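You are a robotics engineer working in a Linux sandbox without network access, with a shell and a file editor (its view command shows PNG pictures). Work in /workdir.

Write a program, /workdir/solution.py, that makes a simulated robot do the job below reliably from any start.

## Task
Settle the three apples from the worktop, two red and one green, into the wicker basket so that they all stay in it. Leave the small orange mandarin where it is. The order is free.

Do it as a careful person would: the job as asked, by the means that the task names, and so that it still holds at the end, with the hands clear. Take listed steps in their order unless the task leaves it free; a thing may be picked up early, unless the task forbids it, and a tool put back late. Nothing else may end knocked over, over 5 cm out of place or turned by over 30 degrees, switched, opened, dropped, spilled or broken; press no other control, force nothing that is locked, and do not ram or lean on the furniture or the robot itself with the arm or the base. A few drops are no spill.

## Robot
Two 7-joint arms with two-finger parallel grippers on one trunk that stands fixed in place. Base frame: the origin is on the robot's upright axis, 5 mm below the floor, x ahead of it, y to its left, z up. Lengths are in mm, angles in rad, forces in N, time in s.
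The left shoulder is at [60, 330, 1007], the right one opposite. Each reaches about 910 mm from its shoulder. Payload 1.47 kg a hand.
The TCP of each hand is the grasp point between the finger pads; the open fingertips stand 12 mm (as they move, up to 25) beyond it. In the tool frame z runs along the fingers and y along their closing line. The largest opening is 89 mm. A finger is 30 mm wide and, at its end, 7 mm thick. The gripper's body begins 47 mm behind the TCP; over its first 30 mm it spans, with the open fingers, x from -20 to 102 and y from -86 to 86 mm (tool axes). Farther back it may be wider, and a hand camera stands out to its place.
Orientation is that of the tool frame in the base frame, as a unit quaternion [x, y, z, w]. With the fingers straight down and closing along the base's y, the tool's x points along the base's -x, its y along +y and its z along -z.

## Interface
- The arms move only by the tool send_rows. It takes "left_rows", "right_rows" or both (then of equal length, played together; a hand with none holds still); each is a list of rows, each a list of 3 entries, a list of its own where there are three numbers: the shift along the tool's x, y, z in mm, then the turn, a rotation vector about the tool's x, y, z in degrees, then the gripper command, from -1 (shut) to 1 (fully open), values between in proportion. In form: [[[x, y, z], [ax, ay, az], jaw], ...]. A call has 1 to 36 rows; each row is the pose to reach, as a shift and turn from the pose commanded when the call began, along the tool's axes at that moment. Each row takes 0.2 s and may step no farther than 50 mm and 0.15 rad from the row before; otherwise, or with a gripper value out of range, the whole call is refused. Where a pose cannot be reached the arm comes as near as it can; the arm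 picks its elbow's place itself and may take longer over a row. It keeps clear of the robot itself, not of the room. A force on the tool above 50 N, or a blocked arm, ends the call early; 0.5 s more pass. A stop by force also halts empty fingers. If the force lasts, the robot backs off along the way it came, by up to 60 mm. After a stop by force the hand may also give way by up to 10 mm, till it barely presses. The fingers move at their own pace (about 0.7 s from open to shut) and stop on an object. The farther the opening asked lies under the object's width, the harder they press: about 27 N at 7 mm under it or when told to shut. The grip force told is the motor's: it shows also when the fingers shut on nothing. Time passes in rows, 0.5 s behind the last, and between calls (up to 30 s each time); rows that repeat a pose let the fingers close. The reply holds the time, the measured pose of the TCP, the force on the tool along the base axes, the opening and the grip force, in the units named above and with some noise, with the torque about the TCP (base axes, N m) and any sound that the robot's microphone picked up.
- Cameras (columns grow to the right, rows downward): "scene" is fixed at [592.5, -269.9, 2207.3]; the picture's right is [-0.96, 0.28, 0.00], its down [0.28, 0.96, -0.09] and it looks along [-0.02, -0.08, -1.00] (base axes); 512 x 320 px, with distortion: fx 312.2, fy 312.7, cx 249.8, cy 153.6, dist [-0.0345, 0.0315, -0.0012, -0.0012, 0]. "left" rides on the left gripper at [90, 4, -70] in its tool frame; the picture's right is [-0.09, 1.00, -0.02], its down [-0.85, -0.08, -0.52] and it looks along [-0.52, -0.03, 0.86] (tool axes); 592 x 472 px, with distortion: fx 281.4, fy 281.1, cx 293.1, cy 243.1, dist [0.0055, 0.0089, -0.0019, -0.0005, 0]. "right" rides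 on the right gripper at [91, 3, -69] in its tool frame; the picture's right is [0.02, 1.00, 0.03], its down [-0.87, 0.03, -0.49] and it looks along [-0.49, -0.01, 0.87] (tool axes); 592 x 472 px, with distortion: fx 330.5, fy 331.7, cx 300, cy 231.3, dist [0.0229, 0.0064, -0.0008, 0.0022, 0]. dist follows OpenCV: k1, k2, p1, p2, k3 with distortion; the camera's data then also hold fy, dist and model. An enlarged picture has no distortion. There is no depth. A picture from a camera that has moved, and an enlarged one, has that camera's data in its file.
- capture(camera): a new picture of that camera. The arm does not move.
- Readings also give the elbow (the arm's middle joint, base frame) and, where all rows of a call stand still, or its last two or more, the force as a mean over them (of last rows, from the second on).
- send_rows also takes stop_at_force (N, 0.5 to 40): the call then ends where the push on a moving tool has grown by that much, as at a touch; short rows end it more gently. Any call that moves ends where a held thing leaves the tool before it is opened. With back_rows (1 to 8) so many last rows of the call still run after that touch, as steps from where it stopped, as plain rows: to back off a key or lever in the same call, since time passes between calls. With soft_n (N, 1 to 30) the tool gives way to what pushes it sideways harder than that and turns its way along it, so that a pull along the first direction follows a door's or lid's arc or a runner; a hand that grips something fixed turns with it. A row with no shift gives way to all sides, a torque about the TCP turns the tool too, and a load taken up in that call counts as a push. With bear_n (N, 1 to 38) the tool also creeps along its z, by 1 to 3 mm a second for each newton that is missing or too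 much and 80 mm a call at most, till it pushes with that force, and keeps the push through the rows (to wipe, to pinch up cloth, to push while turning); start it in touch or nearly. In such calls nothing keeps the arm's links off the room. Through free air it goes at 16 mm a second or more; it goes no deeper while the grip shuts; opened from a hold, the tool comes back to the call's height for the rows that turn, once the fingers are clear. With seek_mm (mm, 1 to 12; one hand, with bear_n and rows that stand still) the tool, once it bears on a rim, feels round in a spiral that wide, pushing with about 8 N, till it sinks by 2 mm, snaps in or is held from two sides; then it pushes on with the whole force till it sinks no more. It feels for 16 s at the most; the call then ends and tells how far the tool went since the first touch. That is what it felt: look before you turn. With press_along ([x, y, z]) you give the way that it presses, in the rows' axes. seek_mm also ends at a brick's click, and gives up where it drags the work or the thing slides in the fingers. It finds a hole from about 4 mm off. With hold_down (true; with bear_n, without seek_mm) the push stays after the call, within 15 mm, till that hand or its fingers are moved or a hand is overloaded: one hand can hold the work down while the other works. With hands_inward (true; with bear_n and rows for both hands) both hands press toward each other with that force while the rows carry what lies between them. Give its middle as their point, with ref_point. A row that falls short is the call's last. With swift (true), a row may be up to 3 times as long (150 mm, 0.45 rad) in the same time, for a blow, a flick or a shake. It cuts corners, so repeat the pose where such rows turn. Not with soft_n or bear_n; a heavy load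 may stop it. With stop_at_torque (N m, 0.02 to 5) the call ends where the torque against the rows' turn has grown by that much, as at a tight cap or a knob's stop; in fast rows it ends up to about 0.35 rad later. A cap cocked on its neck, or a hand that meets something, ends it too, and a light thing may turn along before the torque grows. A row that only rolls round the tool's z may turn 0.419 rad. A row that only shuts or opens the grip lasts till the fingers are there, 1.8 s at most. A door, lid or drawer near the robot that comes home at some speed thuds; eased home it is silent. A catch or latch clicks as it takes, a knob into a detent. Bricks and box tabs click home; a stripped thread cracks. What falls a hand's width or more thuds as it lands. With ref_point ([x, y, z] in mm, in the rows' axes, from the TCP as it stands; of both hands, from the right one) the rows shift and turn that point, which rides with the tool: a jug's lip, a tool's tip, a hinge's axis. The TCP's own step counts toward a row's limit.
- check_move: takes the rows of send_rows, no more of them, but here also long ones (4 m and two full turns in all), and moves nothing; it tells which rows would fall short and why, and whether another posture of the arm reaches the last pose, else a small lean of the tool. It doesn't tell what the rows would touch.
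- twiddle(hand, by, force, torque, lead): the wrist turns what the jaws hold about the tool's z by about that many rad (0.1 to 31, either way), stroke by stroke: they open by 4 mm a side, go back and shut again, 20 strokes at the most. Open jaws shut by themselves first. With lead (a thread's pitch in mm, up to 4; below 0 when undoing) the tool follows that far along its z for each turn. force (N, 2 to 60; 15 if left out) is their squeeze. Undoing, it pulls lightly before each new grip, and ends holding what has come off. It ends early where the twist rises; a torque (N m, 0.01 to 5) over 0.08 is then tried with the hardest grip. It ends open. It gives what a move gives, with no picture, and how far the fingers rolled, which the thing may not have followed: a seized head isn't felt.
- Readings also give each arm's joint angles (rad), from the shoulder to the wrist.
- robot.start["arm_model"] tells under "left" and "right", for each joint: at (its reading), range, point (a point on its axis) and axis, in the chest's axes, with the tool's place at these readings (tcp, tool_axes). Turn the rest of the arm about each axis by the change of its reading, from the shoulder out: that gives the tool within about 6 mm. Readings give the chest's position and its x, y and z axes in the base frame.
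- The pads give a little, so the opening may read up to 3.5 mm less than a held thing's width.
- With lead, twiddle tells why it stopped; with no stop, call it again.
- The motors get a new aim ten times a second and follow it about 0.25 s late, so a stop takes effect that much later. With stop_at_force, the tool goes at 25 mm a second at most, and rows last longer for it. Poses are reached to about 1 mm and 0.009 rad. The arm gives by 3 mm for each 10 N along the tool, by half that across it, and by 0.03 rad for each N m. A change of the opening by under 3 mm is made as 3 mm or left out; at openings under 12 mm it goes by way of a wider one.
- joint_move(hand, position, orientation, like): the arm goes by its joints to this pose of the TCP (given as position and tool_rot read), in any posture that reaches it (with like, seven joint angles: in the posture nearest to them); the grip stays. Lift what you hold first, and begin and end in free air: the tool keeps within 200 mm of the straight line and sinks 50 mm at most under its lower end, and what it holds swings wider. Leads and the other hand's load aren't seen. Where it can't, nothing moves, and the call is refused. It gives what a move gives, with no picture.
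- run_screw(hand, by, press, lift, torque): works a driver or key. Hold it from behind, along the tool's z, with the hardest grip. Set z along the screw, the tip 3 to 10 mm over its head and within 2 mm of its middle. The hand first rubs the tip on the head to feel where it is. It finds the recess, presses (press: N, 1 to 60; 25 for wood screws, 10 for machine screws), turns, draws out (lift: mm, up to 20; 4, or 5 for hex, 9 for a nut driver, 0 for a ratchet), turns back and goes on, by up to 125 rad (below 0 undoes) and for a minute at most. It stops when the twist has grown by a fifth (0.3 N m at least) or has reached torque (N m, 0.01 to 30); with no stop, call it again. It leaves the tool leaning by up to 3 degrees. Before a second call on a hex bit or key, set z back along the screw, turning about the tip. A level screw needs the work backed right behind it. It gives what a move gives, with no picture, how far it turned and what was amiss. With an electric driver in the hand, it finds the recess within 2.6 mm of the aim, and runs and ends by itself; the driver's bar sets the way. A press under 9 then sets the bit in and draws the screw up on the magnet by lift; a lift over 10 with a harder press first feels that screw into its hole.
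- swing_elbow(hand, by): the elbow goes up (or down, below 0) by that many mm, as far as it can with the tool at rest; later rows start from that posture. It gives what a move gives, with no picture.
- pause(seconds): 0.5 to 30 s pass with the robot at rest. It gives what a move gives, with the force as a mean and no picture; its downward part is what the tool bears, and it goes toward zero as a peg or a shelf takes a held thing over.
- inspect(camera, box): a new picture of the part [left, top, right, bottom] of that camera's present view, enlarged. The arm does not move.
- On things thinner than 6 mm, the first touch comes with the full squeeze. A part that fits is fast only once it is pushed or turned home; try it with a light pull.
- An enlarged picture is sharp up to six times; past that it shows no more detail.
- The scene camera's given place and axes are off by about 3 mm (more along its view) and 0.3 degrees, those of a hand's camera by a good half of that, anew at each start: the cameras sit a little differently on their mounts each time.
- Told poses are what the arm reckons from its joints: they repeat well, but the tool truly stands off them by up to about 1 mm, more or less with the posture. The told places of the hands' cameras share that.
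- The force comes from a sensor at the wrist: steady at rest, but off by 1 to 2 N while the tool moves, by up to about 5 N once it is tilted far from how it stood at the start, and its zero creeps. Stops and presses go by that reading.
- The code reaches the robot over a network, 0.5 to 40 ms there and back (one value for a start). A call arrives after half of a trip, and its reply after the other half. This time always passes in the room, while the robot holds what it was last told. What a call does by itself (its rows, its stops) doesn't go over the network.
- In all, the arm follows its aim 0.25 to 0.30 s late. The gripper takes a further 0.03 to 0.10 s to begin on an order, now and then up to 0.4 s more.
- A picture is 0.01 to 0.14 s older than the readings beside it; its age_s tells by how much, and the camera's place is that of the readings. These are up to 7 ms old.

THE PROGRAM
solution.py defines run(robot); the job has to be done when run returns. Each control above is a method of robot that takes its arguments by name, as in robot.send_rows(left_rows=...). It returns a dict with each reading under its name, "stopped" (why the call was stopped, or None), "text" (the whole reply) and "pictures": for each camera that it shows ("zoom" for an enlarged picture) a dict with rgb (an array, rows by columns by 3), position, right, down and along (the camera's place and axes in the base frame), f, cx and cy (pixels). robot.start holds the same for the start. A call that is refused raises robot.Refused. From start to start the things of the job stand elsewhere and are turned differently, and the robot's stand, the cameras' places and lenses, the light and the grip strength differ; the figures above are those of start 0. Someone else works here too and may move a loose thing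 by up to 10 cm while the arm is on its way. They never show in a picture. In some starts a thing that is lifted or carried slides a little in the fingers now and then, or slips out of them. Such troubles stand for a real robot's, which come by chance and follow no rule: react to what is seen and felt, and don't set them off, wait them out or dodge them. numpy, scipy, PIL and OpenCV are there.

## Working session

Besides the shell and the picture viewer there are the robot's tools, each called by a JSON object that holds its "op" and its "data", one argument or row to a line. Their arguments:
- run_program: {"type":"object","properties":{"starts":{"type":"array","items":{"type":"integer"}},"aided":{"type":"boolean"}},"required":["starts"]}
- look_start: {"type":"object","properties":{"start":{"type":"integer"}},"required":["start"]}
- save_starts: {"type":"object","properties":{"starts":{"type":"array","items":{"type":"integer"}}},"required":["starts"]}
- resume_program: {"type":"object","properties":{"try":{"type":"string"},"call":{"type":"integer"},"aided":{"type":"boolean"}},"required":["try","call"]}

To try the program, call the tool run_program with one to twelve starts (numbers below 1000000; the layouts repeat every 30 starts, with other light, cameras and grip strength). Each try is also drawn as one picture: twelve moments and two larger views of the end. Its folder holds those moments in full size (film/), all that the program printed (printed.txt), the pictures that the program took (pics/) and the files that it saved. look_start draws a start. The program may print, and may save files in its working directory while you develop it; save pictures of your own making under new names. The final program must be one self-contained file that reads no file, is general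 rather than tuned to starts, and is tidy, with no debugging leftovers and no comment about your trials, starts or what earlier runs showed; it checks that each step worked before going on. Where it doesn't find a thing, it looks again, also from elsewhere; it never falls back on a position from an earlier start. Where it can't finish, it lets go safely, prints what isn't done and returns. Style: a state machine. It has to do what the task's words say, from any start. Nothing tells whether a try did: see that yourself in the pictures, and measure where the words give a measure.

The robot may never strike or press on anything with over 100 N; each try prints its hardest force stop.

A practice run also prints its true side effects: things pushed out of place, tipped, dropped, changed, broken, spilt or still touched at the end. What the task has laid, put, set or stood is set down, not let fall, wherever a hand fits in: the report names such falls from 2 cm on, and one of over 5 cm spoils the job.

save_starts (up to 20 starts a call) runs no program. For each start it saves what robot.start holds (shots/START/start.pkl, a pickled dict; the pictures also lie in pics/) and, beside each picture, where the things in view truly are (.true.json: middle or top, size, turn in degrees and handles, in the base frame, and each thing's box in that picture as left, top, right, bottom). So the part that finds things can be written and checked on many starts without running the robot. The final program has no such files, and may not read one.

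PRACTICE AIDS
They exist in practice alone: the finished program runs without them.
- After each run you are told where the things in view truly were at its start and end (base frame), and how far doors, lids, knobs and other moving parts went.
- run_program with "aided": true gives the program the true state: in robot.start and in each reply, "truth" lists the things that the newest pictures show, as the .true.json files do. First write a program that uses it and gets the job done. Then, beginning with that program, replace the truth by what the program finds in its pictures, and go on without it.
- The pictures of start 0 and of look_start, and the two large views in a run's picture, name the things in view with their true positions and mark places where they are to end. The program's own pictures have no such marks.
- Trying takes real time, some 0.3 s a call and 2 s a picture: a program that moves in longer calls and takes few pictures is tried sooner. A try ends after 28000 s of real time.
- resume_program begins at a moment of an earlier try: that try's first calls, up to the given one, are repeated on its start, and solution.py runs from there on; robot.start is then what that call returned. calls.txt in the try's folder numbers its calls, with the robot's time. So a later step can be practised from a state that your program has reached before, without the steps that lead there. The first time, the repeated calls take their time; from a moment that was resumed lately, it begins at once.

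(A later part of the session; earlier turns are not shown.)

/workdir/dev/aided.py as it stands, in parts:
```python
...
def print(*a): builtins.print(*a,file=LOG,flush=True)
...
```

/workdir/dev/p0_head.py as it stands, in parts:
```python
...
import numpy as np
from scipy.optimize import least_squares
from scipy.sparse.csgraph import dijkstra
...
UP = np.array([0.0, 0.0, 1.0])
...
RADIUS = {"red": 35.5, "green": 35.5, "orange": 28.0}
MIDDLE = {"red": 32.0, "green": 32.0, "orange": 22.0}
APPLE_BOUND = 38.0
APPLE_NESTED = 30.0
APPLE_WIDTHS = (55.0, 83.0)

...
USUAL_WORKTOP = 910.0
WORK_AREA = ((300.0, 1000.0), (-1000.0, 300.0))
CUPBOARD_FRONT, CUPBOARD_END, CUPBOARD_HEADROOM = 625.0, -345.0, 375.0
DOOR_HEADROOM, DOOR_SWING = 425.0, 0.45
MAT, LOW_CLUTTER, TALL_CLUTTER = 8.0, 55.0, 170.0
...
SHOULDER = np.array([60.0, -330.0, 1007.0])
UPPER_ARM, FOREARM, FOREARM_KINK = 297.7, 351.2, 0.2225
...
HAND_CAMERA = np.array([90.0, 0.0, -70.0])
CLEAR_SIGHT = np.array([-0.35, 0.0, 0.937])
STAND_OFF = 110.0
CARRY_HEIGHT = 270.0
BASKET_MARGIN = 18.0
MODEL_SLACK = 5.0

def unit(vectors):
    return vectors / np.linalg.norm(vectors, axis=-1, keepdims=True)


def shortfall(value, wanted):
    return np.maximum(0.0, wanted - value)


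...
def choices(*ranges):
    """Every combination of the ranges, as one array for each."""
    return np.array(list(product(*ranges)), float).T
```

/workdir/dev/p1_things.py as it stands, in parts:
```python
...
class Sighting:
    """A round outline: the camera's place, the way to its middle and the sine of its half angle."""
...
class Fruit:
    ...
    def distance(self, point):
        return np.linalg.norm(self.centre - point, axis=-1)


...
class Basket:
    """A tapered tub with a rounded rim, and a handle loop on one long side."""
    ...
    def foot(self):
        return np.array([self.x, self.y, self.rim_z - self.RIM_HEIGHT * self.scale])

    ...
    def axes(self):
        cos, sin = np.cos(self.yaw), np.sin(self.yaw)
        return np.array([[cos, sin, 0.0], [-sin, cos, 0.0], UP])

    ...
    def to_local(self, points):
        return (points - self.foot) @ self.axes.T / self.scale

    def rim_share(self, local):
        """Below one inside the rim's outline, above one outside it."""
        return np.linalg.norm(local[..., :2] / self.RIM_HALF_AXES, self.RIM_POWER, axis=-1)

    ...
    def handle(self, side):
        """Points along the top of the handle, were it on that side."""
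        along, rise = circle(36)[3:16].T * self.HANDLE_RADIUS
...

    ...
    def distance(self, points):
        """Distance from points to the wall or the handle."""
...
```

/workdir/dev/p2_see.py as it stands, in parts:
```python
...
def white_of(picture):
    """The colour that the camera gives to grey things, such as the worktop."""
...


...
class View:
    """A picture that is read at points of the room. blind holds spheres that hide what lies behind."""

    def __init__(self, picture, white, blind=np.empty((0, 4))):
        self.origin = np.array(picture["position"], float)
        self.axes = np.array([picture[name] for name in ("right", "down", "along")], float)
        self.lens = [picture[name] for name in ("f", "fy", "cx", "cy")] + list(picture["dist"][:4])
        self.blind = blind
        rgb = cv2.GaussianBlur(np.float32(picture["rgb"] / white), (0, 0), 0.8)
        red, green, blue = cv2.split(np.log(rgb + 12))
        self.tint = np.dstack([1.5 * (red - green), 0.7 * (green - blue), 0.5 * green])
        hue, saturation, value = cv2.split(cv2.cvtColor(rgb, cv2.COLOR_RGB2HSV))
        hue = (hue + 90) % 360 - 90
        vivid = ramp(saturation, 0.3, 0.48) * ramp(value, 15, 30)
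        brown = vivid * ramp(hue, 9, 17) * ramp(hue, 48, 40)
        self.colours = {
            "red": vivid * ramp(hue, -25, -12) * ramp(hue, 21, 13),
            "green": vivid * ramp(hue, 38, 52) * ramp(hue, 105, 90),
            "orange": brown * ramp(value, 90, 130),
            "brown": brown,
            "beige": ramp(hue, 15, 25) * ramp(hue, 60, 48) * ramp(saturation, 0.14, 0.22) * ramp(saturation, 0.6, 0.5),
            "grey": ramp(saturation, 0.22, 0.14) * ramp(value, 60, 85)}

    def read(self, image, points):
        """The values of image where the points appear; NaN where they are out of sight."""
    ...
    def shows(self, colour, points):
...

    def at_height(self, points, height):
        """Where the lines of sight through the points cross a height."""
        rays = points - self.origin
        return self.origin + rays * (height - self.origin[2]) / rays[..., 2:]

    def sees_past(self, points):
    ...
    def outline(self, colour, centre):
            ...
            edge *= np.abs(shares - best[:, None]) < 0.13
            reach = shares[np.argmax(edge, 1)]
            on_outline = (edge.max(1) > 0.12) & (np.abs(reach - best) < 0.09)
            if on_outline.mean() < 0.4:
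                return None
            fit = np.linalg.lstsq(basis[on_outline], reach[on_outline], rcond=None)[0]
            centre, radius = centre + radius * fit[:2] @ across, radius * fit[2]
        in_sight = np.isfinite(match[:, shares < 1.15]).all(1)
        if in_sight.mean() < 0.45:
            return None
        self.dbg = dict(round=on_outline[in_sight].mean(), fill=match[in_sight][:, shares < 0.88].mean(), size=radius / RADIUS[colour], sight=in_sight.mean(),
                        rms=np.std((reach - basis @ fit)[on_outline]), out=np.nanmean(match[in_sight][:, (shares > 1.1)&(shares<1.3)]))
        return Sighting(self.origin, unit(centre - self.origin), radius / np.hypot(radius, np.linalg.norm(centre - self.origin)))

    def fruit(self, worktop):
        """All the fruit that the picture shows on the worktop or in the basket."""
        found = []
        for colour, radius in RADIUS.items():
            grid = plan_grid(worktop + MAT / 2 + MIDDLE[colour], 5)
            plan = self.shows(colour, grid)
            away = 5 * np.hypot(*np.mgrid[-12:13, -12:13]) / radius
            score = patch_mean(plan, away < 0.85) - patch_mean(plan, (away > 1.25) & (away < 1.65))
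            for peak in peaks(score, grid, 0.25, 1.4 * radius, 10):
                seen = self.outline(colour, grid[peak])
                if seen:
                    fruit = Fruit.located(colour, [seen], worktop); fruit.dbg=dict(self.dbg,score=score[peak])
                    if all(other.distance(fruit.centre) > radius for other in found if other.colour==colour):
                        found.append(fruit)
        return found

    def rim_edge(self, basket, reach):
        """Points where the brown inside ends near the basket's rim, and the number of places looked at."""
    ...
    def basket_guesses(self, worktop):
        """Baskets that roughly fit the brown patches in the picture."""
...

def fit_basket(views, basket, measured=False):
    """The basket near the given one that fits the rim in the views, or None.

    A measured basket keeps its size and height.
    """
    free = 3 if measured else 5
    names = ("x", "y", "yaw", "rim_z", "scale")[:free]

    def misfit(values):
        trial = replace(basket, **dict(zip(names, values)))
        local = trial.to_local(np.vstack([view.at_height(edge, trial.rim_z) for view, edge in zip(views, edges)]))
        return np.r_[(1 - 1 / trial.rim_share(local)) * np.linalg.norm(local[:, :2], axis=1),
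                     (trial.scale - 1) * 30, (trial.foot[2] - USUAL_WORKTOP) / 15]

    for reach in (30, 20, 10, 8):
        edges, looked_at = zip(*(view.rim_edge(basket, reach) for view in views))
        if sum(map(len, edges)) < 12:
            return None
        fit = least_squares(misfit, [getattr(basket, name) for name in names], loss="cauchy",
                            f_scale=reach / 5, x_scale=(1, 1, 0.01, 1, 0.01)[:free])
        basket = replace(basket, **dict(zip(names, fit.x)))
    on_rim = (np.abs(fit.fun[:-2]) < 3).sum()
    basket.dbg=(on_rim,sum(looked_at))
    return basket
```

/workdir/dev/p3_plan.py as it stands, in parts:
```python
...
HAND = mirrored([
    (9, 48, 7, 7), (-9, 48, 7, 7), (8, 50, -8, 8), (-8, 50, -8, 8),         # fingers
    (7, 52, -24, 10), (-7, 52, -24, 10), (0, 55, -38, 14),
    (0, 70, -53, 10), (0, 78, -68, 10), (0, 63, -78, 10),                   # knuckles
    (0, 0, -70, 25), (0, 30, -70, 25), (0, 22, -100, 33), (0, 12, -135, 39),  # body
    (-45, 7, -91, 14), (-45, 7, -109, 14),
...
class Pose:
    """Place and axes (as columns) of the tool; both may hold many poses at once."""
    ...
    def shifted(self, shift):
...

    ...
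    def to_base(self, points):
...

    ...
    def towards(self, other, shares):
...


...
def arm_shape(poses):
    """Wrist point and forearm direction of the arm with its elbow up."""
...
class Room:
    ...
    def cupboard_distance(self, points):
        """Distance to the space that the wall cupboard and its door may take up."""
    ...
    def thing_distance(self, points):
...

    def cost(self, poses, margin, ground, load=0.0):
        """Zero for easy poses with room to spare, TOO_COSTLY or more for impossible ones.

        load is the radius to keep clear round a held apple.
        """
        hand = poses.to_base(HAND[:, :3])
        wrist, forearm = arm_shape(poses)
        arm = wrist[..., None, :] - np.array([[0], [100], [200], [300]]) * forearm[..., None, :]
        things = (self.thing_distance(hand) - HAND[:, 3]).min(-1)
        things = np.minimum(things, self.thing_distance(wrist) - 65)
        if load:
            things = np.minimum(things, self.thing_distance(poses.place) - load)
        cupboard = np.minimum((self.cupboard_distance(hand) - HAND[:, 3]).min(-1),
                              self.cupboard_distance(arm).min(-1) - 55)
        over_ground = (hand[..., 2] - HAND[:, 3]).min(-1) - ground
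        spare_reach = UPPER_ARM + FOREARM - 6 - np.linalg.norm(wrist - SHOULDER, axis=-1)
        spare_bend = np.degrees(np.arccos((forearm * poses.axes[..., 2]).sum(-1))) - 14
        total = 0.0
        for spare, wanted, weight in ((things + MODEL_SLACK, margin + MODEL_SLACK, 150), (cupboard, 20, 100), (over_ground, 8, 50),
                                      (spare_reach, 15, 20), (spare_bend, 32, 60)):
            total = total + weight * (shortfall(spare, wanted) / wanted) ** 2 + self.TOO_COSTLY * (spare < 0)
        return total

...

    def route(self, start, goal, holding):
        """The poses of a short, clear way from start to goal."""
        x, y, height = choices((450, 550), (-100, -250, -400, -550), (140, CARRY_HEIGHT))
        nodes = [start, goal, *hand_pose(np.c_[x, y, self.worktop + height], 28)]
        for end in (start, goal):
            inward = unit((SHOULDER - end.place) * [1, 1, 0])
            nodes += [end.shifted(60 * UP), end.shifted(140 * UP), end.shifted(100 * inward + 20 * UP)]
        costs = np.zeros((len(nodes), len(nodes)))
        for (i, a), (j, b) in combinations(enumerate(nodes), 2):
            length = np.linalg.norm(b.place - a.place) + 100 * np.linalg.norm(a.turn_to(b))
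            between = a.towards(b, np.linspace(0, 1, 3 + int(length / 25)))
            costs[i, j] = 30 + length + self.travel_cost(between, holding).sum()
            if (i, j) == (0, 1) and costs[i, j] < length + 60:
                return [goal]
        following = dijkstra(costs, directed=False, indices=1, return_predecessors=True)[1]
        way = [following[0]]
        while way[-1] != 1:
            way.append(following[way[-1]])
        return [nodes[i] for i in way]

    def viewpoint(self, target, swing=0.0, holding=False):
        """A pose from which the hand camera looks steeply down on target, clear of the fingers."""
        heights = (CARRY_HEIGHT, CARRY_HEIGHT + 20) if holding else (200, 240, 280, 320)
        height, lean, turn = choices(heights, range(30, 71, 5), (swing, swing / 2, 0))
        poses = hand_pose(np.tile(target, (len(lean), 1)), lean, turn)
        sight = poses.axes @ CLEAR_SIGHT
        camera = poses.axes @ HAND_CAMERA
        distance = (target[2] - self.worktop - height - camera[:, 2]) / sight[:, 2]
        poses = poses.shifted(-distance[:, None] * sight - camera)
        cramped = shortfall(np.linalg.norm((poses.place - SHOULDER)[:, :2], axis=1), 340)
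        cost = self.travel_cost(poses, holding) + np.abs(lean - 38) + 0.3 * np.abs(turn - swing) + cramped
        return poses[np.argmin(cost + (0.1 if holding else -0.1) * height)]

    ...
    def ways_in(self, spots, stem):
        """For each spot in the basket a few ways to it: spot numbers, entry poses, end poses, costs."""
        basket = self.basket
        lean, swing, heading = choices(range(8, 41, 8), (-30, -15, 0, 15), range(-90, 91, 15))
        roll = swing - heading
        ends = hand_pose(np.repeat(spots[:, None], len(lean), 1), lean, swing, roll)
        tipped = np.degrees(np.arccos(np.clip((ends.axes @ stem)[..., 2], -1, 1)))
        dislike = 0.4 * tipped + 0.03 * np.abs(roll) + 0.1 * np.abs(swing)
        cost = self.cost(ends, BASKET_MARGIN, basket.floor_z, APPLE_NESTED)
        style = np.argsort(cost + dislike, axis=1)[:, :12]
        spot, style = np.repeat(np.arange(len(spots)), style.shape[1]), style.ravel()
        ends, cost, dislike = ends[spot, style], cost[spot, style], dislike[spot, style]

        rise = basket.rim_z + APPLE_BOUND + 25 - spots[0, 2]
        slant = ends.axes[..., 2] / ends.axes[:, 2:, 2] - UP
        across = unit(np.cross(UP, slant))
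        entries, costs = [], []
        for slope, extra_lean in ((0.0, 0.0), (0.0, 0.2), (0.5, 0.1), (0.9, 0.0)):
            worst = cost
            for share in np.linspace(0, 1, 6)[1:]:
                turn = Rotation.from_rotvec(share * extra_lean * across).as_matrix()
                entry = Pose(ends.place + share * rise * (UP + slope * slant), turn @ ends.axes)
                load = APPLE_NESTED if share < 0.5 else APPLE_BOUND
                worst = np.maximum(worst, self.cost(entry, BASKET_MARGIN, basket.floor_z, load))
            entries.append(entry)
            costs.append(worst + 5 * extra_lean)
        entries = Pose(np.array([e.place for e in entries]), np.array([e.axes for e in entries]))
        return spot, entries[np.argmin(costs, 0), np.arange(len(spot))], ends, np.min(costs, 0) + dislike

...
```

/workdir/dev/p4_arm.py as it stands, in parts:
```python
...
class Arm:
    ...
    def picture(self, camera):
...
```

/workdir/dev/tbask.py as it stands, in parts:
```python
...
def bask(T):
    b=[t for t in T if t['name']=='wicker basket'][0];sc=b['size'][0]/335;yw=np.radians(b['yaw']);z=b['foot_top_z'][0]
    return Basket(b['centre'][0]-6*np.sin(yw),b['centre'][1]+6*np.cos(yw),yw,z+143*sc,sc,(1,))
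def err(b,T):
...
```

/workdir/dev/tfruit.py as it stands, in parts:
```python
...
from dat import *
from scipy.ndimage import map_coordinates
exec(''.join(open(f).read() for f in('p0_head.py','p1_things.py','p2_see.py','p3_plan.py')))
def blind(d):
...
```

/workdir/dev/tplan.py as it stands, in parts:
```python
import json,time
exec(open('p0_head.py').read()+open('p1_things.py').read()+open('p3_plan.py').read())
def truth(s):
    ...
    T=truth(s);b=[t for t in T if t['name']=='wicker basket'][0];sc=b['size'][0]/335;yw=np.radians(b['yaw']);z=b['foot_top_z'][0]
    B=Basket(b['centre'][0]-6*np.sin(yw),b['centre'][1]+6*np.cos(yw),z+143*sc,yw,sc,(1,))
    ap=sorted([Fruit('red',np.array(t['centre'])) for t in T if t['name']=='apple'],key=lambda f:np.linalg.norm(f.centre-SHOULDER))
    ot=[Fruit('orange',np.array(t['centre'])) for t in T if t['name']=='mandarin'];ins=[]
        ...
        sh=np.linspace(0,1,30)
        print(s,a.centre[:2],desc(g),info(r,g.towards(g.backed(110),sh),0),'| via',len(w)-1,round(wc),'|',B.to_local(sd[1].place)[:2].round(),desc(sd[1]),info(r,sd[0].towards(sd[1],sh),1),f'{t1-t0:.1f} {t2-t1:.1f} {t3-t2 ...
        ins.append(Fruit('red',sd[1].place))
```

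View /workdir/pics/a.png

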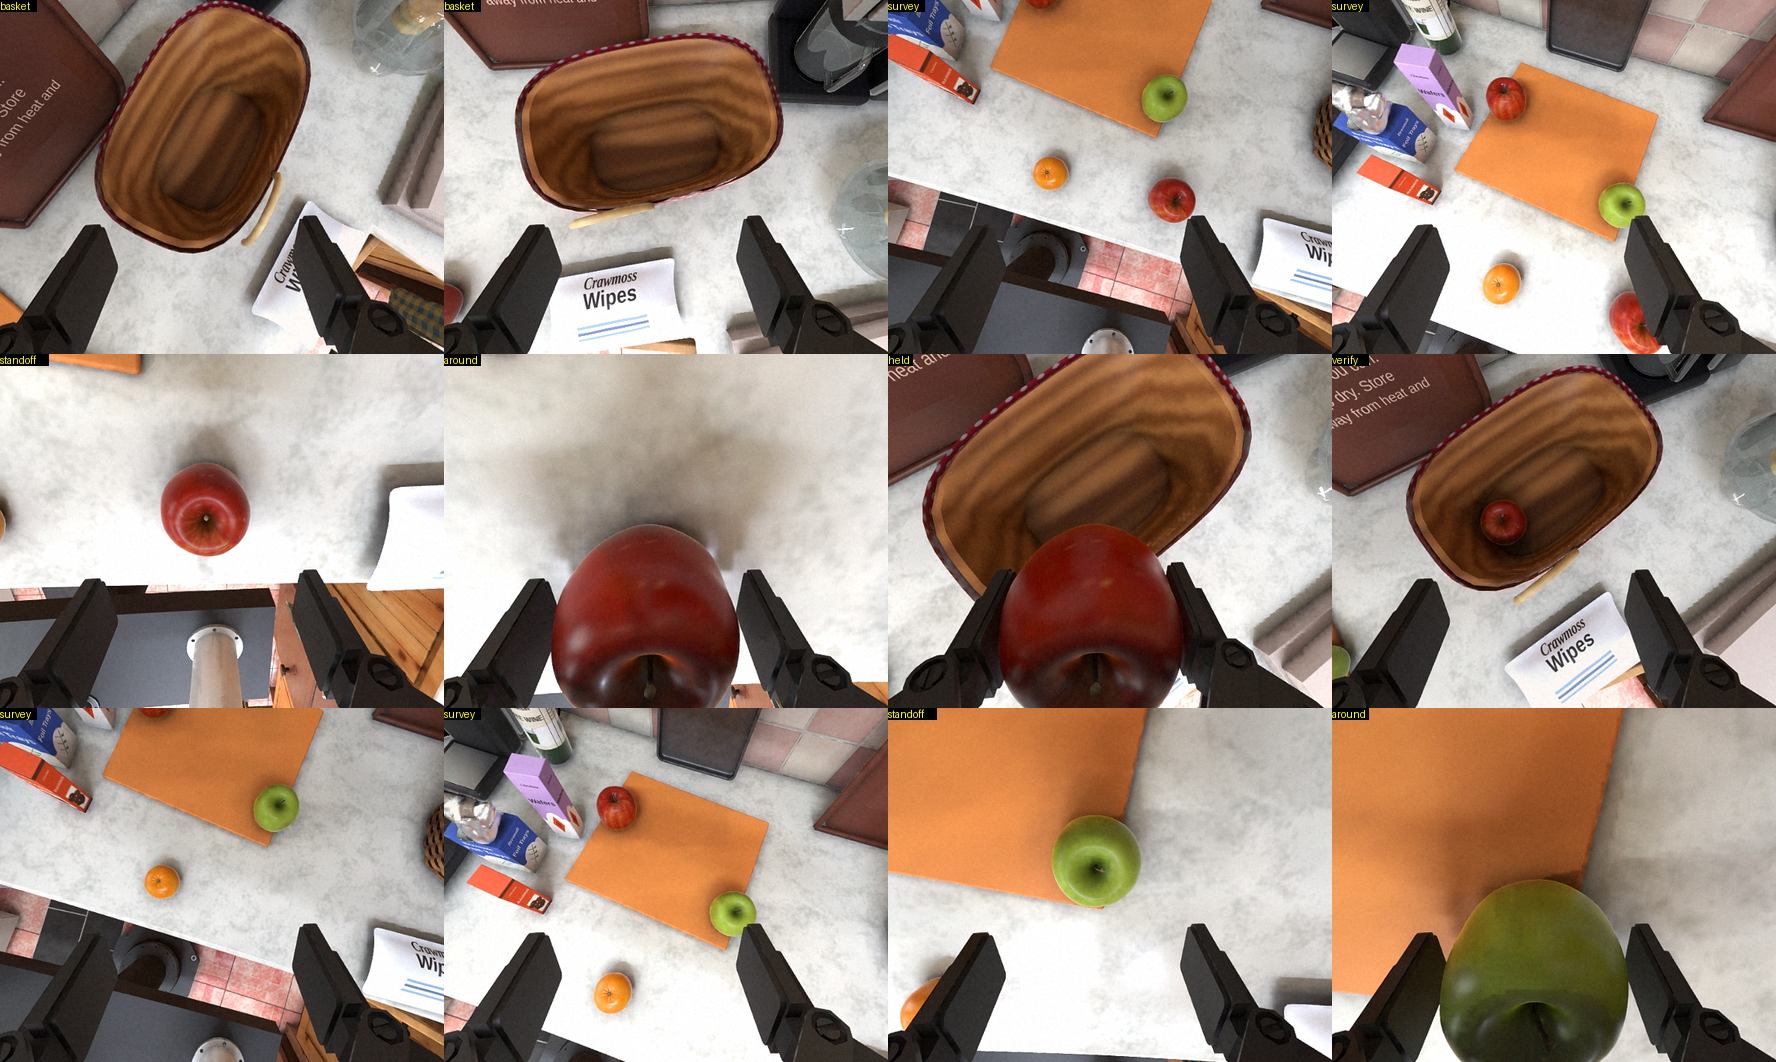

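View /workdir/start0/pics/000_scene.png

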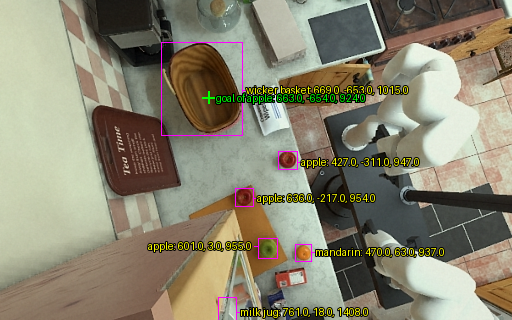

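```bash
cd /workdir/dev && mkdir -p old && cp p*.py old/ && python3 - <<'E'
import re
def sub(f,a,b):
    s=open(f).read(); assert s.count(a)==1,(f,a,s.count(a)); open(f,'w').write(s.replace(a,b))
sub('p0_head.py','from scipy.optimize','from scipy.ndimage import map_coordinates\nfrom scipy.optimize')
sub('p0_head.py','APPLE_BOUND = 38.0\nAPPLE_NESTED = 30.0\n','APPLE_BOUND = 40.0\n')
sub('p0_head.py','np.array([-0.35, 0.0, 0.937])','np.array([-0.31, 0.0, 0.95])')
sub('p0_head.py','BASKET_MARGIN = 18.0\n','HOVER = 12.0\nBASKET_MARGIN, LOAD_MARGIN = 18.0, 14.0\n')
sub('p0_head.py','CUPBOARD_FRONT, CUPBOARD_END','LOOKOUTS = ((540, -180), (720, -100), (760, -400), (520, -460), (660, -650), (520, -780), (540, 80))\nCUPBOARD_FRONT, CUPBOARD_END')

s=open('p2_see.py').read()
a=s.index("        if in_sight.mean() < 0.45:"); b=s.index("    def fruit(self")
s=s[:a]+'''        if in_sight.mean() < 0.45 or not 0.86 < radius / RADIUS[colour] < 1.3:
            return None
        if on_outline[in_sight].mean() < 0.67 or match[in_sight][:, shares < 0.88].mean() < 0.78:
            return None
        away = centre - self.origin
        return Sighting(self.origin, unit(away), radius / np.hypot(radius, np.linalg.norm(away)))

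'''+s[b:]
s=s.replace("; fruit.dbg=dict(self.dbg,score=score[peak])","").replace(" for other in found if other.colour==colour)"," for other in found)")
a=s.index("def fit_basket")
s=s[:a]+'''def fit_basket(views, basket, measured=False):
    """The basket near the given one that fits the rim in the views, or None.

    A measured basket keeps its size and height. Otherwise these are fitted too, as is
    the second result: how far the camera sits right of and below its told place.
    """
    values = np.array([basket.x, basket.y, basket.yaw, basket.rim_z, basket.scale, 0.0, 0.0])
    free = slice(3 if measured else None)

    def misfit(tried):
        values[free] = tried
        trial, offset = Basket(*values[:5]), values[5:]
        local = trial.to_local(np.vstack([view.at_height(edge, trial.rim_z, offset)
                                          for view, edge in zip(views, edges)]))
        return np.r_[(1 - 1 / trial.rim_share(local)) * np.linalg.norm(local[:, :2], axis=1),
                     (trial.scale - 1) * 30, (trial.foot[2] - USUAL_WORKTOP) / 15, offset]

    for reach in (30, 20, 10, 10):
        edges, looked_at = zip(*(view.rim_edge(basket, reach) for view in views))
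        if sum(map(len, edges)) < 12:
            return None, None
        fit = least_squares(misfit, values[free].copy(), loss="cauchy", f_scale=reach / 5, x_scale="jac")
        values[free] = fit.x
        basket = Basket(*values[:5], basket.handle_sides)
    on_rim = (np.abs(fit.fun[:-4]) < 3).sum()
    return (basket, values[5:]) if on_rim > max(30, 0.7 * sum(looked_at)) else (None, None)


def handle_sides(views, basket):
    """The side on which the views show the handle, or both if they leave it open."""
    shown = [side for side in (1, -1)
             if np.nansum([view.shows("beige", basket.handle(side)) for view in views], 1).mean() > 6]
    return tuple(shown) or (1, -1)


'''
s=s.replace('''    def at_height(self, points, height):
        """Where the lines of sight through the points cross a height."""
        rays = points - self.origin
        return self.origin + rays * (height - self.origin[2]) / rays[..., 2:]
''','''    def at_height(self, points, height, offset):
        """Where the lines of sight through the points cross a height, with the camera moved by offset."""
        rays, origin = points - self.origin, self.origin + offset @ self.axes[:2]
        return origin + rays * (height - origin[2]) / rays[..., 2:]
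''')
s=s.replace('''    def __init__(self, picture, white, blind=np.empty((0, 4))):
        self.origin = np.array(picture["position"], float)
        self.axes = np.array([picture[name] for name in ("right", "down", "along")], float)
''','''    def __init__(self, picture, white, offset=np.zeros(2), blind=np.empty((0, 4))):
        self.axes = np.array([picture[name] for name in ("right", "down", "along")], float)
        self.origin = picture["position"] + offset @ self.axes[:2]
''')
open('p2_see.py','w').write(s)

s=open('p3_plan.py').read()
a=s.index("    def cost(self"); b=s.index("    def route(")
s=s[:a]+'''    def penalty(self, spare, wanted, weight):
        return weight * (shortfall(spare, wanted) / wanted) ** 2 + self.TOO_COSTLY * (spare < 0)

    def nearness_penalty(self, gap, margin):
        return self.penalty(gap + MODEL_SLACK, margin + MODEL_SLACK, 150)

    def cost(self, poses, margin, ground, holding=False):
        """Zero for easy poses with room to spare, TOO_COSTLY or more for impossible ones."""
        hand = poses.to_base(HAND[:, :3])
        wrist, forearm = arm_shape(poses)
        arm = wrist[..., None, :] - np.array([[0], [100], [200], [300]]) * forearm[..., None, :]
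        things = np.minimum((self.thing_distance(hand) - HAND[:, 3]).min(-1), self.thing_distance(wrist) - 65)
        load = self.thing_distance(poses.place) - APPLE_BOUND if holding else margin
        cupboard = np.minimum((self.cupboard_distance(hand) - HAND[:, 3]).min(-1),
                              self.cupboard_distance(arm).min(-1) - 55)
        over_ground = (hand[..., 2] - HAND[:, 3]).min(-1) - ground
        spare_reach = UPPER_ARM + FOREARM - 6 - np.linalg.norm(wrist - SHOULDER, axis=-1)
        spare_bend = np.degrees(np.arccos((forearm * poses.axes[..., 2]).sum(-1))) - 14
        return (self.nearness_penalty(things, margin) + self.nearness_penalty(load, 0.8 * margin)
                + self.penalty(cupboard, 20, 100) + self.penalty(over_ground, 8, 50)
                + self.penalty(spare_reach, 15, 20) + self.penalty(spare_bend, 32, 60))

    def travel_cost(self, poses, holding):
        return self.cost(poses, 30, self.worktop + LOW_CLUTTER, holding)

'''+s[b:]
s=s.replace("(200, 240, 280, 320)","(200, 240, 280, 320, 350)")
a=s.index("        cost = self.cost(ends, BASKET_MARGIN")
s=s[:a]+'''        cost = self.cost(ends, BASKET_MARGIN, basket.floor_z, holding=True)
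        style = np.argsort(cost + dislike, axis=1)[:, :12]
        spot, style = np.repeat(np.arange(len(spots)), style.shape[1]), style.ravel()
        ends, cost, dislike = ends[spot, style], cost[spot, style], dislike[spot, style]

        hover = ends.place + HOVER * UP
        rise = basket.rim_z + APPLE_BOUND + 25 - hover[:, 2:]
        slant = ends.axes[..., 2] / ends.axes[:, 2:, 2] - UP
        across = unit(np.cross(UP, slant))
        entries, costs = [], []
        for slope, extra_lean in ((0.0, 0.0), (0.0, 0.2), (0.5, 0.1), (0.9, 0.0)):
            worst = cost
            for share in (0.0, 0.1, 0.2, 0.4, 0.6, 0.8, 1.0):
                turn = Rotation.from_rotvec(share * extra_lean * across).as_matrix()
                entry = Pose(hover + share * rise * (UP + slope * slant), turn @ ends.axes)
                worst = np.maximum(worst, self.cost(entry, BASKET_MARGIN, basket.floor_z, holding=True))
            entries.append(entry)
            costs.append(worst + 5 * extra_lean)
        entries = Pose(np.array([e.place for e in entries]), np.array([e.axes for e in entries]))
        return spot, entries[np.argmin(costs, 0), np.arange(len(spot))], ends, np.min(costs, 0) + dislike

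    def free_spots(self):
        """The lowest places in the basket where another apple can lie."""
        u, v = choices(range(-88, 89, 11), range(-44, 45, 11))
        spots = self.basket.to_base(np.c_[u, v, np.full(len(u), Basket.FLOOR_HEIGHT)]) + MIDDLE["red"] * UP
        nearest = np.min([fruit.distance(spots) for fruit in self.fruit], 0, initial=np.inf)
        spots[:, 2] += np.sqrt(shortfall(nearest ** 2, (2 * APPLE_BOUND - 4) ** 2))
        spots = spots[self.basket.distance(spots) > APPLE_BOUND]
        return spots[spots[:, 2] < spots[:, 2].min() + 5]

    def set_down(self, stem, still_to_come, failed=()):
        """Entry and end pose for the held apple that leave room for those still to come, or None.

        stem is the apple's upward direction in the tool frame.
        """
        spots = self.free_spots()
        spot, entries, ends, cost = self.ways_in(spots, stem)
        for place in failed:
            cost += 4 * shortfall(np.linalg.norm((ends.place - place)[:, :2], axis=1), 50)

        # hindrance[s, w]: what an apple lying at spot s adds to the cost of way w.
        low = np.vstack([HAND[HAND[:, 2] > -60], [0, 0, 0, APPLE_BOUND - 4]])
        gaps = np.linalg.norm(ends.to_base(low[:, :3]) - spots[:, None, None], axis=-1) - low[:, 3] - APPLE_BOUND
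        hindrance = self.nearness_penalty(gaps.min(-1), BASKET_MARGIN)
        later = np.zeros(len(spots))
        if still_to_come == 1:
            later = (cost + hindrance).min(1)
        elif still_to_come > 1:
            third = (cost + hindrance[:, None] + hindrance).min(2)
            later = (cost + hindrance + third[:, spot]).min(1)
        pick = np.argmin(cost + np.minimum(later[spot], 0.9 * self.TOO_COSTLY))
        return (entries[pick], ends[pick]) if cost[pick] < self.TOO_COSTLY else None


'''
open('p3_plan.py','w').write(s)
sub('p0_head.py','BASKET_MARGIN, LOAD_MARGIN = 18.0, 14.0','BASKET_MARGIN = 18.0')
s=open('tplan.py').read()
s=s.replace("z+143*sc,yw,sc","yw,z+143*sc,sc").replace("np.array(t['centre']))","np.array(t['centre']),[])").replace("Fruit('red',sd[1].place)","Fruit('red',sd[1].place,[])").replace("-38)","-40)").replace("sd[0].towards(sd[1],sh)","sd[0].towards(sd[1].shifted(HOVER*UP),sh)")
open('tplan.py','w').write(s)
E
python3 tplan.py
```

```text
0 [ 427. -311.] lean 8 head 3 clr 119 cup 171 reach 373 j6 50 | via 0 0 | [  0. -33.] lean 24 head -28 clr 9/14 reach 629 j6 44 0.0 0.0 1.0
0 [ 636. -217.] lean 24 head 56 clr 140 cup 27 reach 495 j6 46 | via 0 0 | [-77.  11.] lean 16 head 55 clr 10/13 reach 637 j6 65 0.0 0.0 0.2
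0 [601.   3.] lean 32 head -13 clr 48 cup 42 reach 506 j6 44 | via 0 0 | [77. 11.] lean 8 head -53 clr 4/13 reach 634 j6 63 0.0 0.0 0.1
1 [ 475. -213.] lean 8 head 16 clr 76 cup 106 reach 420 j6 50 | via 0 1 | [-0. 22.] lean 16 head 44 clr 11/24 reach 632 j6 54 0.0 0.0 0.8
1 [ 648. -237.] lean 24 head 54 clr 128 cup 20 reach 505 j6 47 | via 0 8 | [-77. -11.] lean 8 head -72 clr 3/5 reach 628 j6 62 0.0 0.2 0.1
1 [628. -28.] lean 32 head -17 clr 422 cup 36 reach 515 j6 45 | via 0 1 | [ 77. -11.] lean 16 head 21 clr 5/5 reach 632 j6 56 0.0 0.0 0.0
2 [ 454. -182.] lean 8 head 21 clr 134 cup 114 reach 404 j6 47 | via 0 1 | [-77. -11.] lean 8 head -68 clr 6/16 reach 639 j6 69 0.0 0.0 1.0
2 [ 700. -188.] lean 32 head -32 clr 107 cup 36 reach 520 j6 44 | via 1 11 | [-0. 33.] lean 16 head -74 clr 3/13 reach 638 j6 64 0.0 0.2 0.4
2 [828. -20.] lean 40 head -8 clr 186 cup 23 reach 638 j6 45 | via 2 2 | [ 77. -11.] lean 16 head 25 clr 7/13 reach 636 j6 63 0.0 0.2 0.1
3 [ 548. -367.] lean 8 head -4 clr 98 cup 82 reach 461 j6 49 | via 1 0 | [66. 22.] lean 24 head 17 clr 6/12 reach 631 j6 55 0.0 0.1 0.9
3 [ 683. -209.] lean 32 head -34 clr 76 cup 36 reach 505 j6 44 | via 0 5 | [  0. -22.] lean 8 head -27 clr 8/1 reach 641 j6 74 0.0 0.0 0.4
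3 [633. -36.] lean 32 head -18 clr 109 cup 38 reach 513 j6 44 | via 0 0 | [-77.  11.] lean 16 head -67 clr -3/5 reach 628 j6 58 0.0 0.0 0.1
4 [ 520. -224.] lean 8 head 13 clr 114 cup 68 reach 442 j6 47 | via 1 2 | [77. 11.] lean 24 head 20 clr 2/17 reach 626 j6 53 0.0 0.2 1.0
4 [ 724. -121.] lean 40 head 62 clr 56 cup 16 reach 542 j6 43 | via 1 11 | [  0. -22.] lean 8 head -23 clr 13/11 reach 638 j6 72 0.0 0.2 0.5
4 [761. -21.] lean 32 head -6 clr 181 cup 19 reach 600 j6 44 | via 1 21 | [-77.   0.] lean 8 head -61 clr 6/7 reach 643 j6 69 0.0 0.2 0.1
5 [ 438. -257.] lean 8 head 11 clr 96 cup 161 reach 381 j6 49 | via 0 0 | [  0. -33.] lean 32 head 8 clr 19/13 reach 592 j6 30 0.0 0.0 0.8
5 [ 608. -105.] lean 24 head 67 clr 35 cup 18 reach 497 j6 45 | via 0 1 | [-77.  11.] lean 8 head 29 clr 6/10 reach 639 j6 69 0.0 0.0 0.2
5 [ 646. -221.] lean 24 head 56 clr 128 cup 19 reach 500 j6 45 | via 0 0 | [77. 11.] lean 8 head -64 clr 5/10 reach 634 j6 65 0.0 0.0 0.1
6 [ 550. -281.] lean 8 head 6 clr 47 cup 61 reach 458 j6 48 | via 0 0 | [-77. -22.] lean 32 head -25 clr 5/9 reach 637 j6 48 0.0 0.0 0.9
6 [ 667. -221.] lean 24 head 40 clr 151 cup 25 reach 489 j6 38 | via 0 0 | [-0. 11.] lean 24 head -37 clr 6/7 reach 625 j6 55 0.0 0.0 0.5
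6 [850. -17.] lean 56 head -8 clr 143 cup 108 reach 628 j6 33 | via 0 23 | [ 77. -11.] lean 16 head -63 clr 4/3 reach 641 j6 63 0.0 0.2 0.1
7 [ 472. -309.] lean 8 head 3 clr 53 cup 144 reach 406 j6 49 | via 1 0 | [66. 22.] lean 24 head -6 clr 6/13 reach 633 j6 56 0.0 0.1 0.9
7 [ 624. -286.] lean 16 head 4 clr 66 cup 43 reach 480 j6 42 | via 1 0 | [  0. -22.] lean 8 head -35 clr 10/4 reach 642 j6 74 0.0 0.1 0.4
7 [ 591. -116.] lean 24 head 67 clr 332 cup 31 reach 486 j6 46 | via 0 9 | [-77.   0.] lean 8 head -73 clr 4/4 reach 637 j6 72 0.0 0.0 0.1
8 [ 454. -330.] lean 8 head 0 clr 69 cup 153 reach 388 j6 49 | via 0 0 | [-0. 22.] lean 16 head -121 clr 12/23 reach 640 j6 64 0.0 0.0 0.7
8 [ 613. -273.] lean 16 head 6 clr 143 cup 48 reach 468 j6 41 | via 0 0 | [-77. -11.] lean 8 head -56 clr 0/4 reach 636 j6 66 0.0 0.0 0.1
8 [752. -15.] lean 32 head -6 clr 209 cup 26 reach 596 j6 44 | via 1 4 | [ 77. -11.] lean 16 head 53 clr 5/4 reach 641 j6 66 0.0 0.2 0.1
9 [ 434. -281.] lean 8 head 7 clr 104 cup 167 reach 378 j6 50 | via 0 0 | [-0. 33.] lean 16 head -32 clr 2/13 reach 634 j6 62 0.0 0.0 0.8
9 [ 617. -176.] lean 16 head 15 clr 108 cup 23 reach 488 j6 42 | via 0 0 | [-77. -11.] lean 8 head -43 clr 1/9 reach 639 j6 67 0.0 0.0 0.1
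9 [784. -76.] lean 40 head -26 clr 262 cup 34 reach 608 j6 51 | via 1 1 | [ 66. -22.] lean 16 head 23 clr 5/7 reach 642 j6 67 0.0 0.1 0.1
10 [ 457. -304.] lean 8 head 4 clr 151 cup 154 reach 381 j6 46 | via 0 12 | [ 11. -22.] lean 8 head 24 clr 12/27 reach 639 j6 72 0.0 0.0 0.8
10 [ 687. -163.] lean 24 head 30 clr 33 cup 16 reach 500 j6 34 | via 1 5 | [-77. -11.] lean 8 head -60 clr 6/14 reach 634 j6 71 0.0 0.2 0.1
10 [735. -70.] lean 32 head -24 clr 149 cup 28 reach 581 j6 49 | via 1 31 | [77. 22.] lean 24 head -57 clr -0/3 reach 624 j6 53 0.0 0.2 0.0
11 [ 416. -167.] lean 8 head 25 clr 31 cup 144 reach 380 j6 47 | via 0 1 | [ 0. 22.] lean 8 head -125 clr 13/26 reach 633 j6 67 0.0 0.0 0.9
11 [ 676. -258.] lean 24 head 37 clr 41 cup 21 reach 491 j6 38 | via 0 0 | [-77. -11.] lean 8 head -61 clr 5/8 reach 611 j6 60 0.0 0.0 0.1
11 [ 671. -129.] lean 32 head -27 clr 129 cup 34 reach 508 j6 43 | via 0 0 | [ 77. -11.] lean 8 head 48 clr 9/8 reach 632 j6 70 0.0 0.0 0.1
12 [ 489. -209.] lean 8 head 16 clr 90 cup 91 reach 430 j6 49 | via 0 0 | [ 0. 33.] lean 24 head 6 clr 11/14 reach 605 j6 49 0.0 0.0 0.8
12 [ 682. -230.] lean 32 head -36 clr 65 cup 34 reach 504 j6 44 | via 0 28 | [-77. -11.] lean 8 head -79 clr 5/12 reach 643 j6 74 0.0 0.1 0.2
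12 [679. -51.] lean 32 head -21 clr 325 cup 34 reach 545 j6 47 | via 0 19 | [77. -0.] lean 16 head 29 clr 8/7 reach 634 j6 63 0.0 0.1 0.1
13 [ 450. -334.] lean 8 head -1 clr 50 cup 156 reach 378 j6 47 | via 0 0 | [-11.  33.] lean 16 head -128 clr 6/15 reach 640 j6 60 0.0 0.0 1.0
13 [ 595. -358.] lean 8 head -3 clr 118 cup 34 reach 495 j6 50 | via 0 0 | [-77. -11.] lean 8 head -51 clr 6/4 reach 642 j6 62 0.0 0.0 0.2
13 [ 632. -135.] lean 24 head -11 clr 117 cup 20 reach 476 j6 37 | via 0 0 | [ 33. -33.] lean 8 head 31 clr 4/4 reach 641 j6 73 0.0 0.0 0.2
14 [406. -40.] lean 8 head 40 clr 64 cup 155 reach 423 j6 46 | via 1 6 | [66. 22.] lean 24 head 18 clr 11/16 reach 589 j6 44 0.0 0.2 1.0
14 [646. -97.] lean 24 head -23 clr 60 cup 23 reach 525 j6 47 | via 1 0 | [ -0. -22.] lean 8 head -25 clr 13/9 reach 631 j6 66 0.0 0.2 0.4
14 [608.  62.] lean 24 head 6 clr 44 cup 29 reach 537 j6 42 | via 1 0 | [-77.  11.] lean 8 head -93 clr 1/13 reach 637 j6 71 0.0 0.2 0.1
15 [ 472. -238.] lean 8 head 13 clr 101 cup 119 reach 413 j6 49 | via 0 0 | [-0. 22.] lean 8 head -119 clr 11/24 reach 641 j6 74 0.0 0.0 0.9
15 [ 687. -214.] lean 24 head -5 clr 104 cup 15 reach 496 j6 36 | via 0 6 | [-77. -11.] lean 8 head -55 clr 3/6 reach 639 j6 64 0.0 0.0 0.1
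15 [781. -41.] lean 40 head -23 clr 150 cup 38 reach 617 j6 53 | via 0 12 | [ 77. -11.] lean 16 head 53 clr 8/6 reach 639 j6 66 0.0 0.0 0.1
16 [ 507. -235.] lean 8 head 12 clr 53 cup 84 reach 430 j6 47 | via 1 0 | [-77. -11.] lean 8 head -64 clr 6/17 reach 642 j6 64 0.0 0.1 0.8
16 [ 658. -223.] lean 24 head -20 clr 126 cup 19 reach 481 j6 38 | via 1 1 | [-0. 22.] lean 8 head -69 clr 10/10 reach 635 j6 71 0.0 0.2 0.5
16 [730.   5.] lean 32 head -3 clr 360 cup 35 reach 585 j6 41 | via 1 27 | [ 77. -11.] lean 8 head 44 clr 10/10 reach 632 j6 70 0.0 0.1 0.1
17 [ 548. -407.] lean 8 head -9 clr 89 cup 92 reach 462 j6 49 | via 1 0 | [-77. -11.] lean 8 head -60 clr 2/14 reach 642 j6 64 0.0 0.1 0.7
17 [615. -76.] lean 24 head -5 clr 109 cup 20 reach 486 j6 38 | via 0 0 | [ 0. 33.] lean 16 head -65 clr 2/9 reach 632 j6 59 0.0 0.0 0.3
17 [ 679. -267.] lean 24 head 36 clr 192 cup 21 reach 496 j6 39 | via 0 0 | [ 77. -11.] lean 16 head 33 clr 7/9 reach 639 j6 62 0.0 0.0 0.1
18 [ 481. -307.] lean 8 head 3 clr 138 cup 139 reach 403 j6 47 | via 0 1 | [77. 11.] lean 24 head -27 clr 3/14 reach 638 j6 58 0.0 0.0 0.9
18 [ 693. -181.] lean 32 head -32 clr 44 cup 36 reach 515 j6 43 | via 0 12 | [ -0. -22.] lean 16 head -38 clr 1/5 reach 640 j6 64 0.0 0.2 0.4
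18 [659. -40.] lean 32 head -19 clr 108 cup 36 reach 529 j6 45 | via 0 5 | [-77.  11.] lean 16 head -64 clr -3/5 reach 641 j6 61 0.0 0.0 0.0
19 [ 491. -162.] lean 8 head 21 clr 75 cup 81 reach 440 j6 49 | via 0 0 | [  0. -33.] lean 24 head -18 clr 8/14 reach 635 j6 45 0.0 0.0 0.9
19 [ 671. -129.] lean 32 head -27 clr 46 cup 35 reach 513 j6 44 | via 0 0 | [-66.  22.] lean 16 head 36 clr 10/10 reach 636 j6 63 0.0 0.0 0.2
19 [637.  20.] lean 32 head -14 clr 49 cup 35 reach 539 j6 46 | via 0 5 | [77. 11.] lean 8 head -44 clr 4/12 reach 641 j6 64 0.0 0.0 0.1
```

```bash
cd /workdir/dev && cat > tscene.py <<'E'
import pickle,json,time
exec(''.join(open(f).read() for f in('p0_head.py','p1_things.py','p2_see.py','p3_plan.py')))
def truth(s):
    th={}
    for c in ['scene','left','right']:
        for t in json.load(open(f'/workdir/shots/{s}/pics/000_{c}.true.json'))['things']: th[(t['name'],tuple(t['centre']))]=t
    return list(th.values())
for s in range(20):
    p=pickle.load(open(f'/workdir/shots/{s}/start.pkl','rb'))['pictures']['scene']
    T=truth(s);b=[t for t in T if t['name']=='wicker basket'][0]
    v=View(p,white_of(p));G=v.basket_guesses(910)
    F=[fit_basket([v],g)[0] for g in G]
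    print(s,b['centre'][:2],round(b['yaw']),[(round(g.x-b['centre'][0]),round(g.y-b['centre'][1])) for g in G],[f and (round(f.x-b['centre'][0]),round(f.y-b['centre'][1])) for f in F],[(f.colour,round(min(f.distance(t['centre']) for t in T))) for f in v.fruit(910)])
E
python3 tscene.py
```

```text
0 [669.0, -653.0] 98 [(-9, -7), (-19, 563), (-9, 113)] [None, None, None] [('red', 9), ('red', 5), ('green', 10), ('orange', 2)]
1 [605.0, -682.0] -109 [(15, -28), (65, 622), (-295, 292)] [None, None, None] [('red', 15), ('red', 18), ('green', 18), ('orange', 180)]
2 [677.0, -670.0] -106 [(3, 0), (43, 560), (3, -120)] [None, None, None] [('red', 7), ('green', 4), ('orange', 8)]
3 [706.0, -656.0] -95 [(4, -4), (254, 846), (4, 526)] [None, None, None] [('red', 9), ('red', 4), ('green', 9), ('orange', 4)]
4 [723.0, -603.0] -85 [(7, -7), (-3, 603), (-403, 223)] [None, None, None] [('red', 2), ('red', 8), ('green', 3), ('orange', 8)]
5 [683.0, -618.0] 75 [(-3, -2), (-43, 528), (-43, 678)] [None, None, None] [('red', 8), ('red', 6), ('green', 8), ('orange', 7)]
6 [766.0, -630.0] 92 [(4, 10), (-36, 500), (-446, 150)] [None, None, None] [('red', 15), ('red', 13), ('green', 13), ('orange', 15)]
7 [656.0, -733.0] -99 [(4, -7), (-36, 593), (4, 113)] [None, None, None] [('red', 13), ('red', 7), ('green', 15), ('orange', 151)]
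8 [662.0, -696.0] -84 [(18, 6), (-2, 516), (318, 586)] [None, None, None] [('red', 5), ('red', 7), ('green', 9), ('orange', 5)]
9 [730.0, -549.0] -71 [(0, -1), (-100, 499), (-30, 599)] [None, None, None] [('red', 5), ('green', 9), ('orange', 266)]
10 [739.0, -585.0] -97 [(1, 5), (1, 485), (181, 805)] [None, None, None] [('green', 18), ('orange', 15)]
11 [591.0, -721.0] -91 [(-1, 1), (139, 481), (49, 111)] [None, None, None] [('red', 11), ('green', 9), ('orange', 12)]
12 [697.0, -629.0] -116 [(3, -11), (-17, 479), (83, 79)] [None, None, None] [('red', 8), ('red', 14), ('green', 14), ('orange', 123)]
13 [598.0, -791.0] -87 [(2, 1), (2, 571), (342, 591)] [None, None, None] [('red', 16), ('green', 15), ('orange', 17)]
14 [744.0, -446.0] -89 [(6, 6), (176, 626), (-74, 426)] [None, None, None] [('red', 12), ('red', 7), ('green', 5), ('orange', 13)]
15 [648.0, -678.0] -85 [(12, -12), (-8, 568), (112, 598)] [None, None, None] [('red', 5), ('red', 12), ('green', 15), ('orange', 6)]
16 [670.0, -613.0] -95 [(10, 3), (30, 493), (-350, 603)] [None, None, None] [('red', 8), ('red', 3), ('green', 4), ('orange', 192)]
17 [617.0, -726.0] -101 [(13, 6), (63, 556), (343, 586)] [None, None, None] [('red', 7), ('red', 8), ('green', 10), ('orange', 137)]
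18 [741.0, -627.0] -93 [(-1, 7), (-31, 537), (-21, 417)] [None, None, None] [('red', 9), ('green', 8), ('orange', 7)]
19 [722.0, -550.0] 107 [(-12, 0), (18, 490), (-42, -420)] [None, None, None] [('red', 10), ('red', 7), ('green', 19), ('orange', 10)]
```

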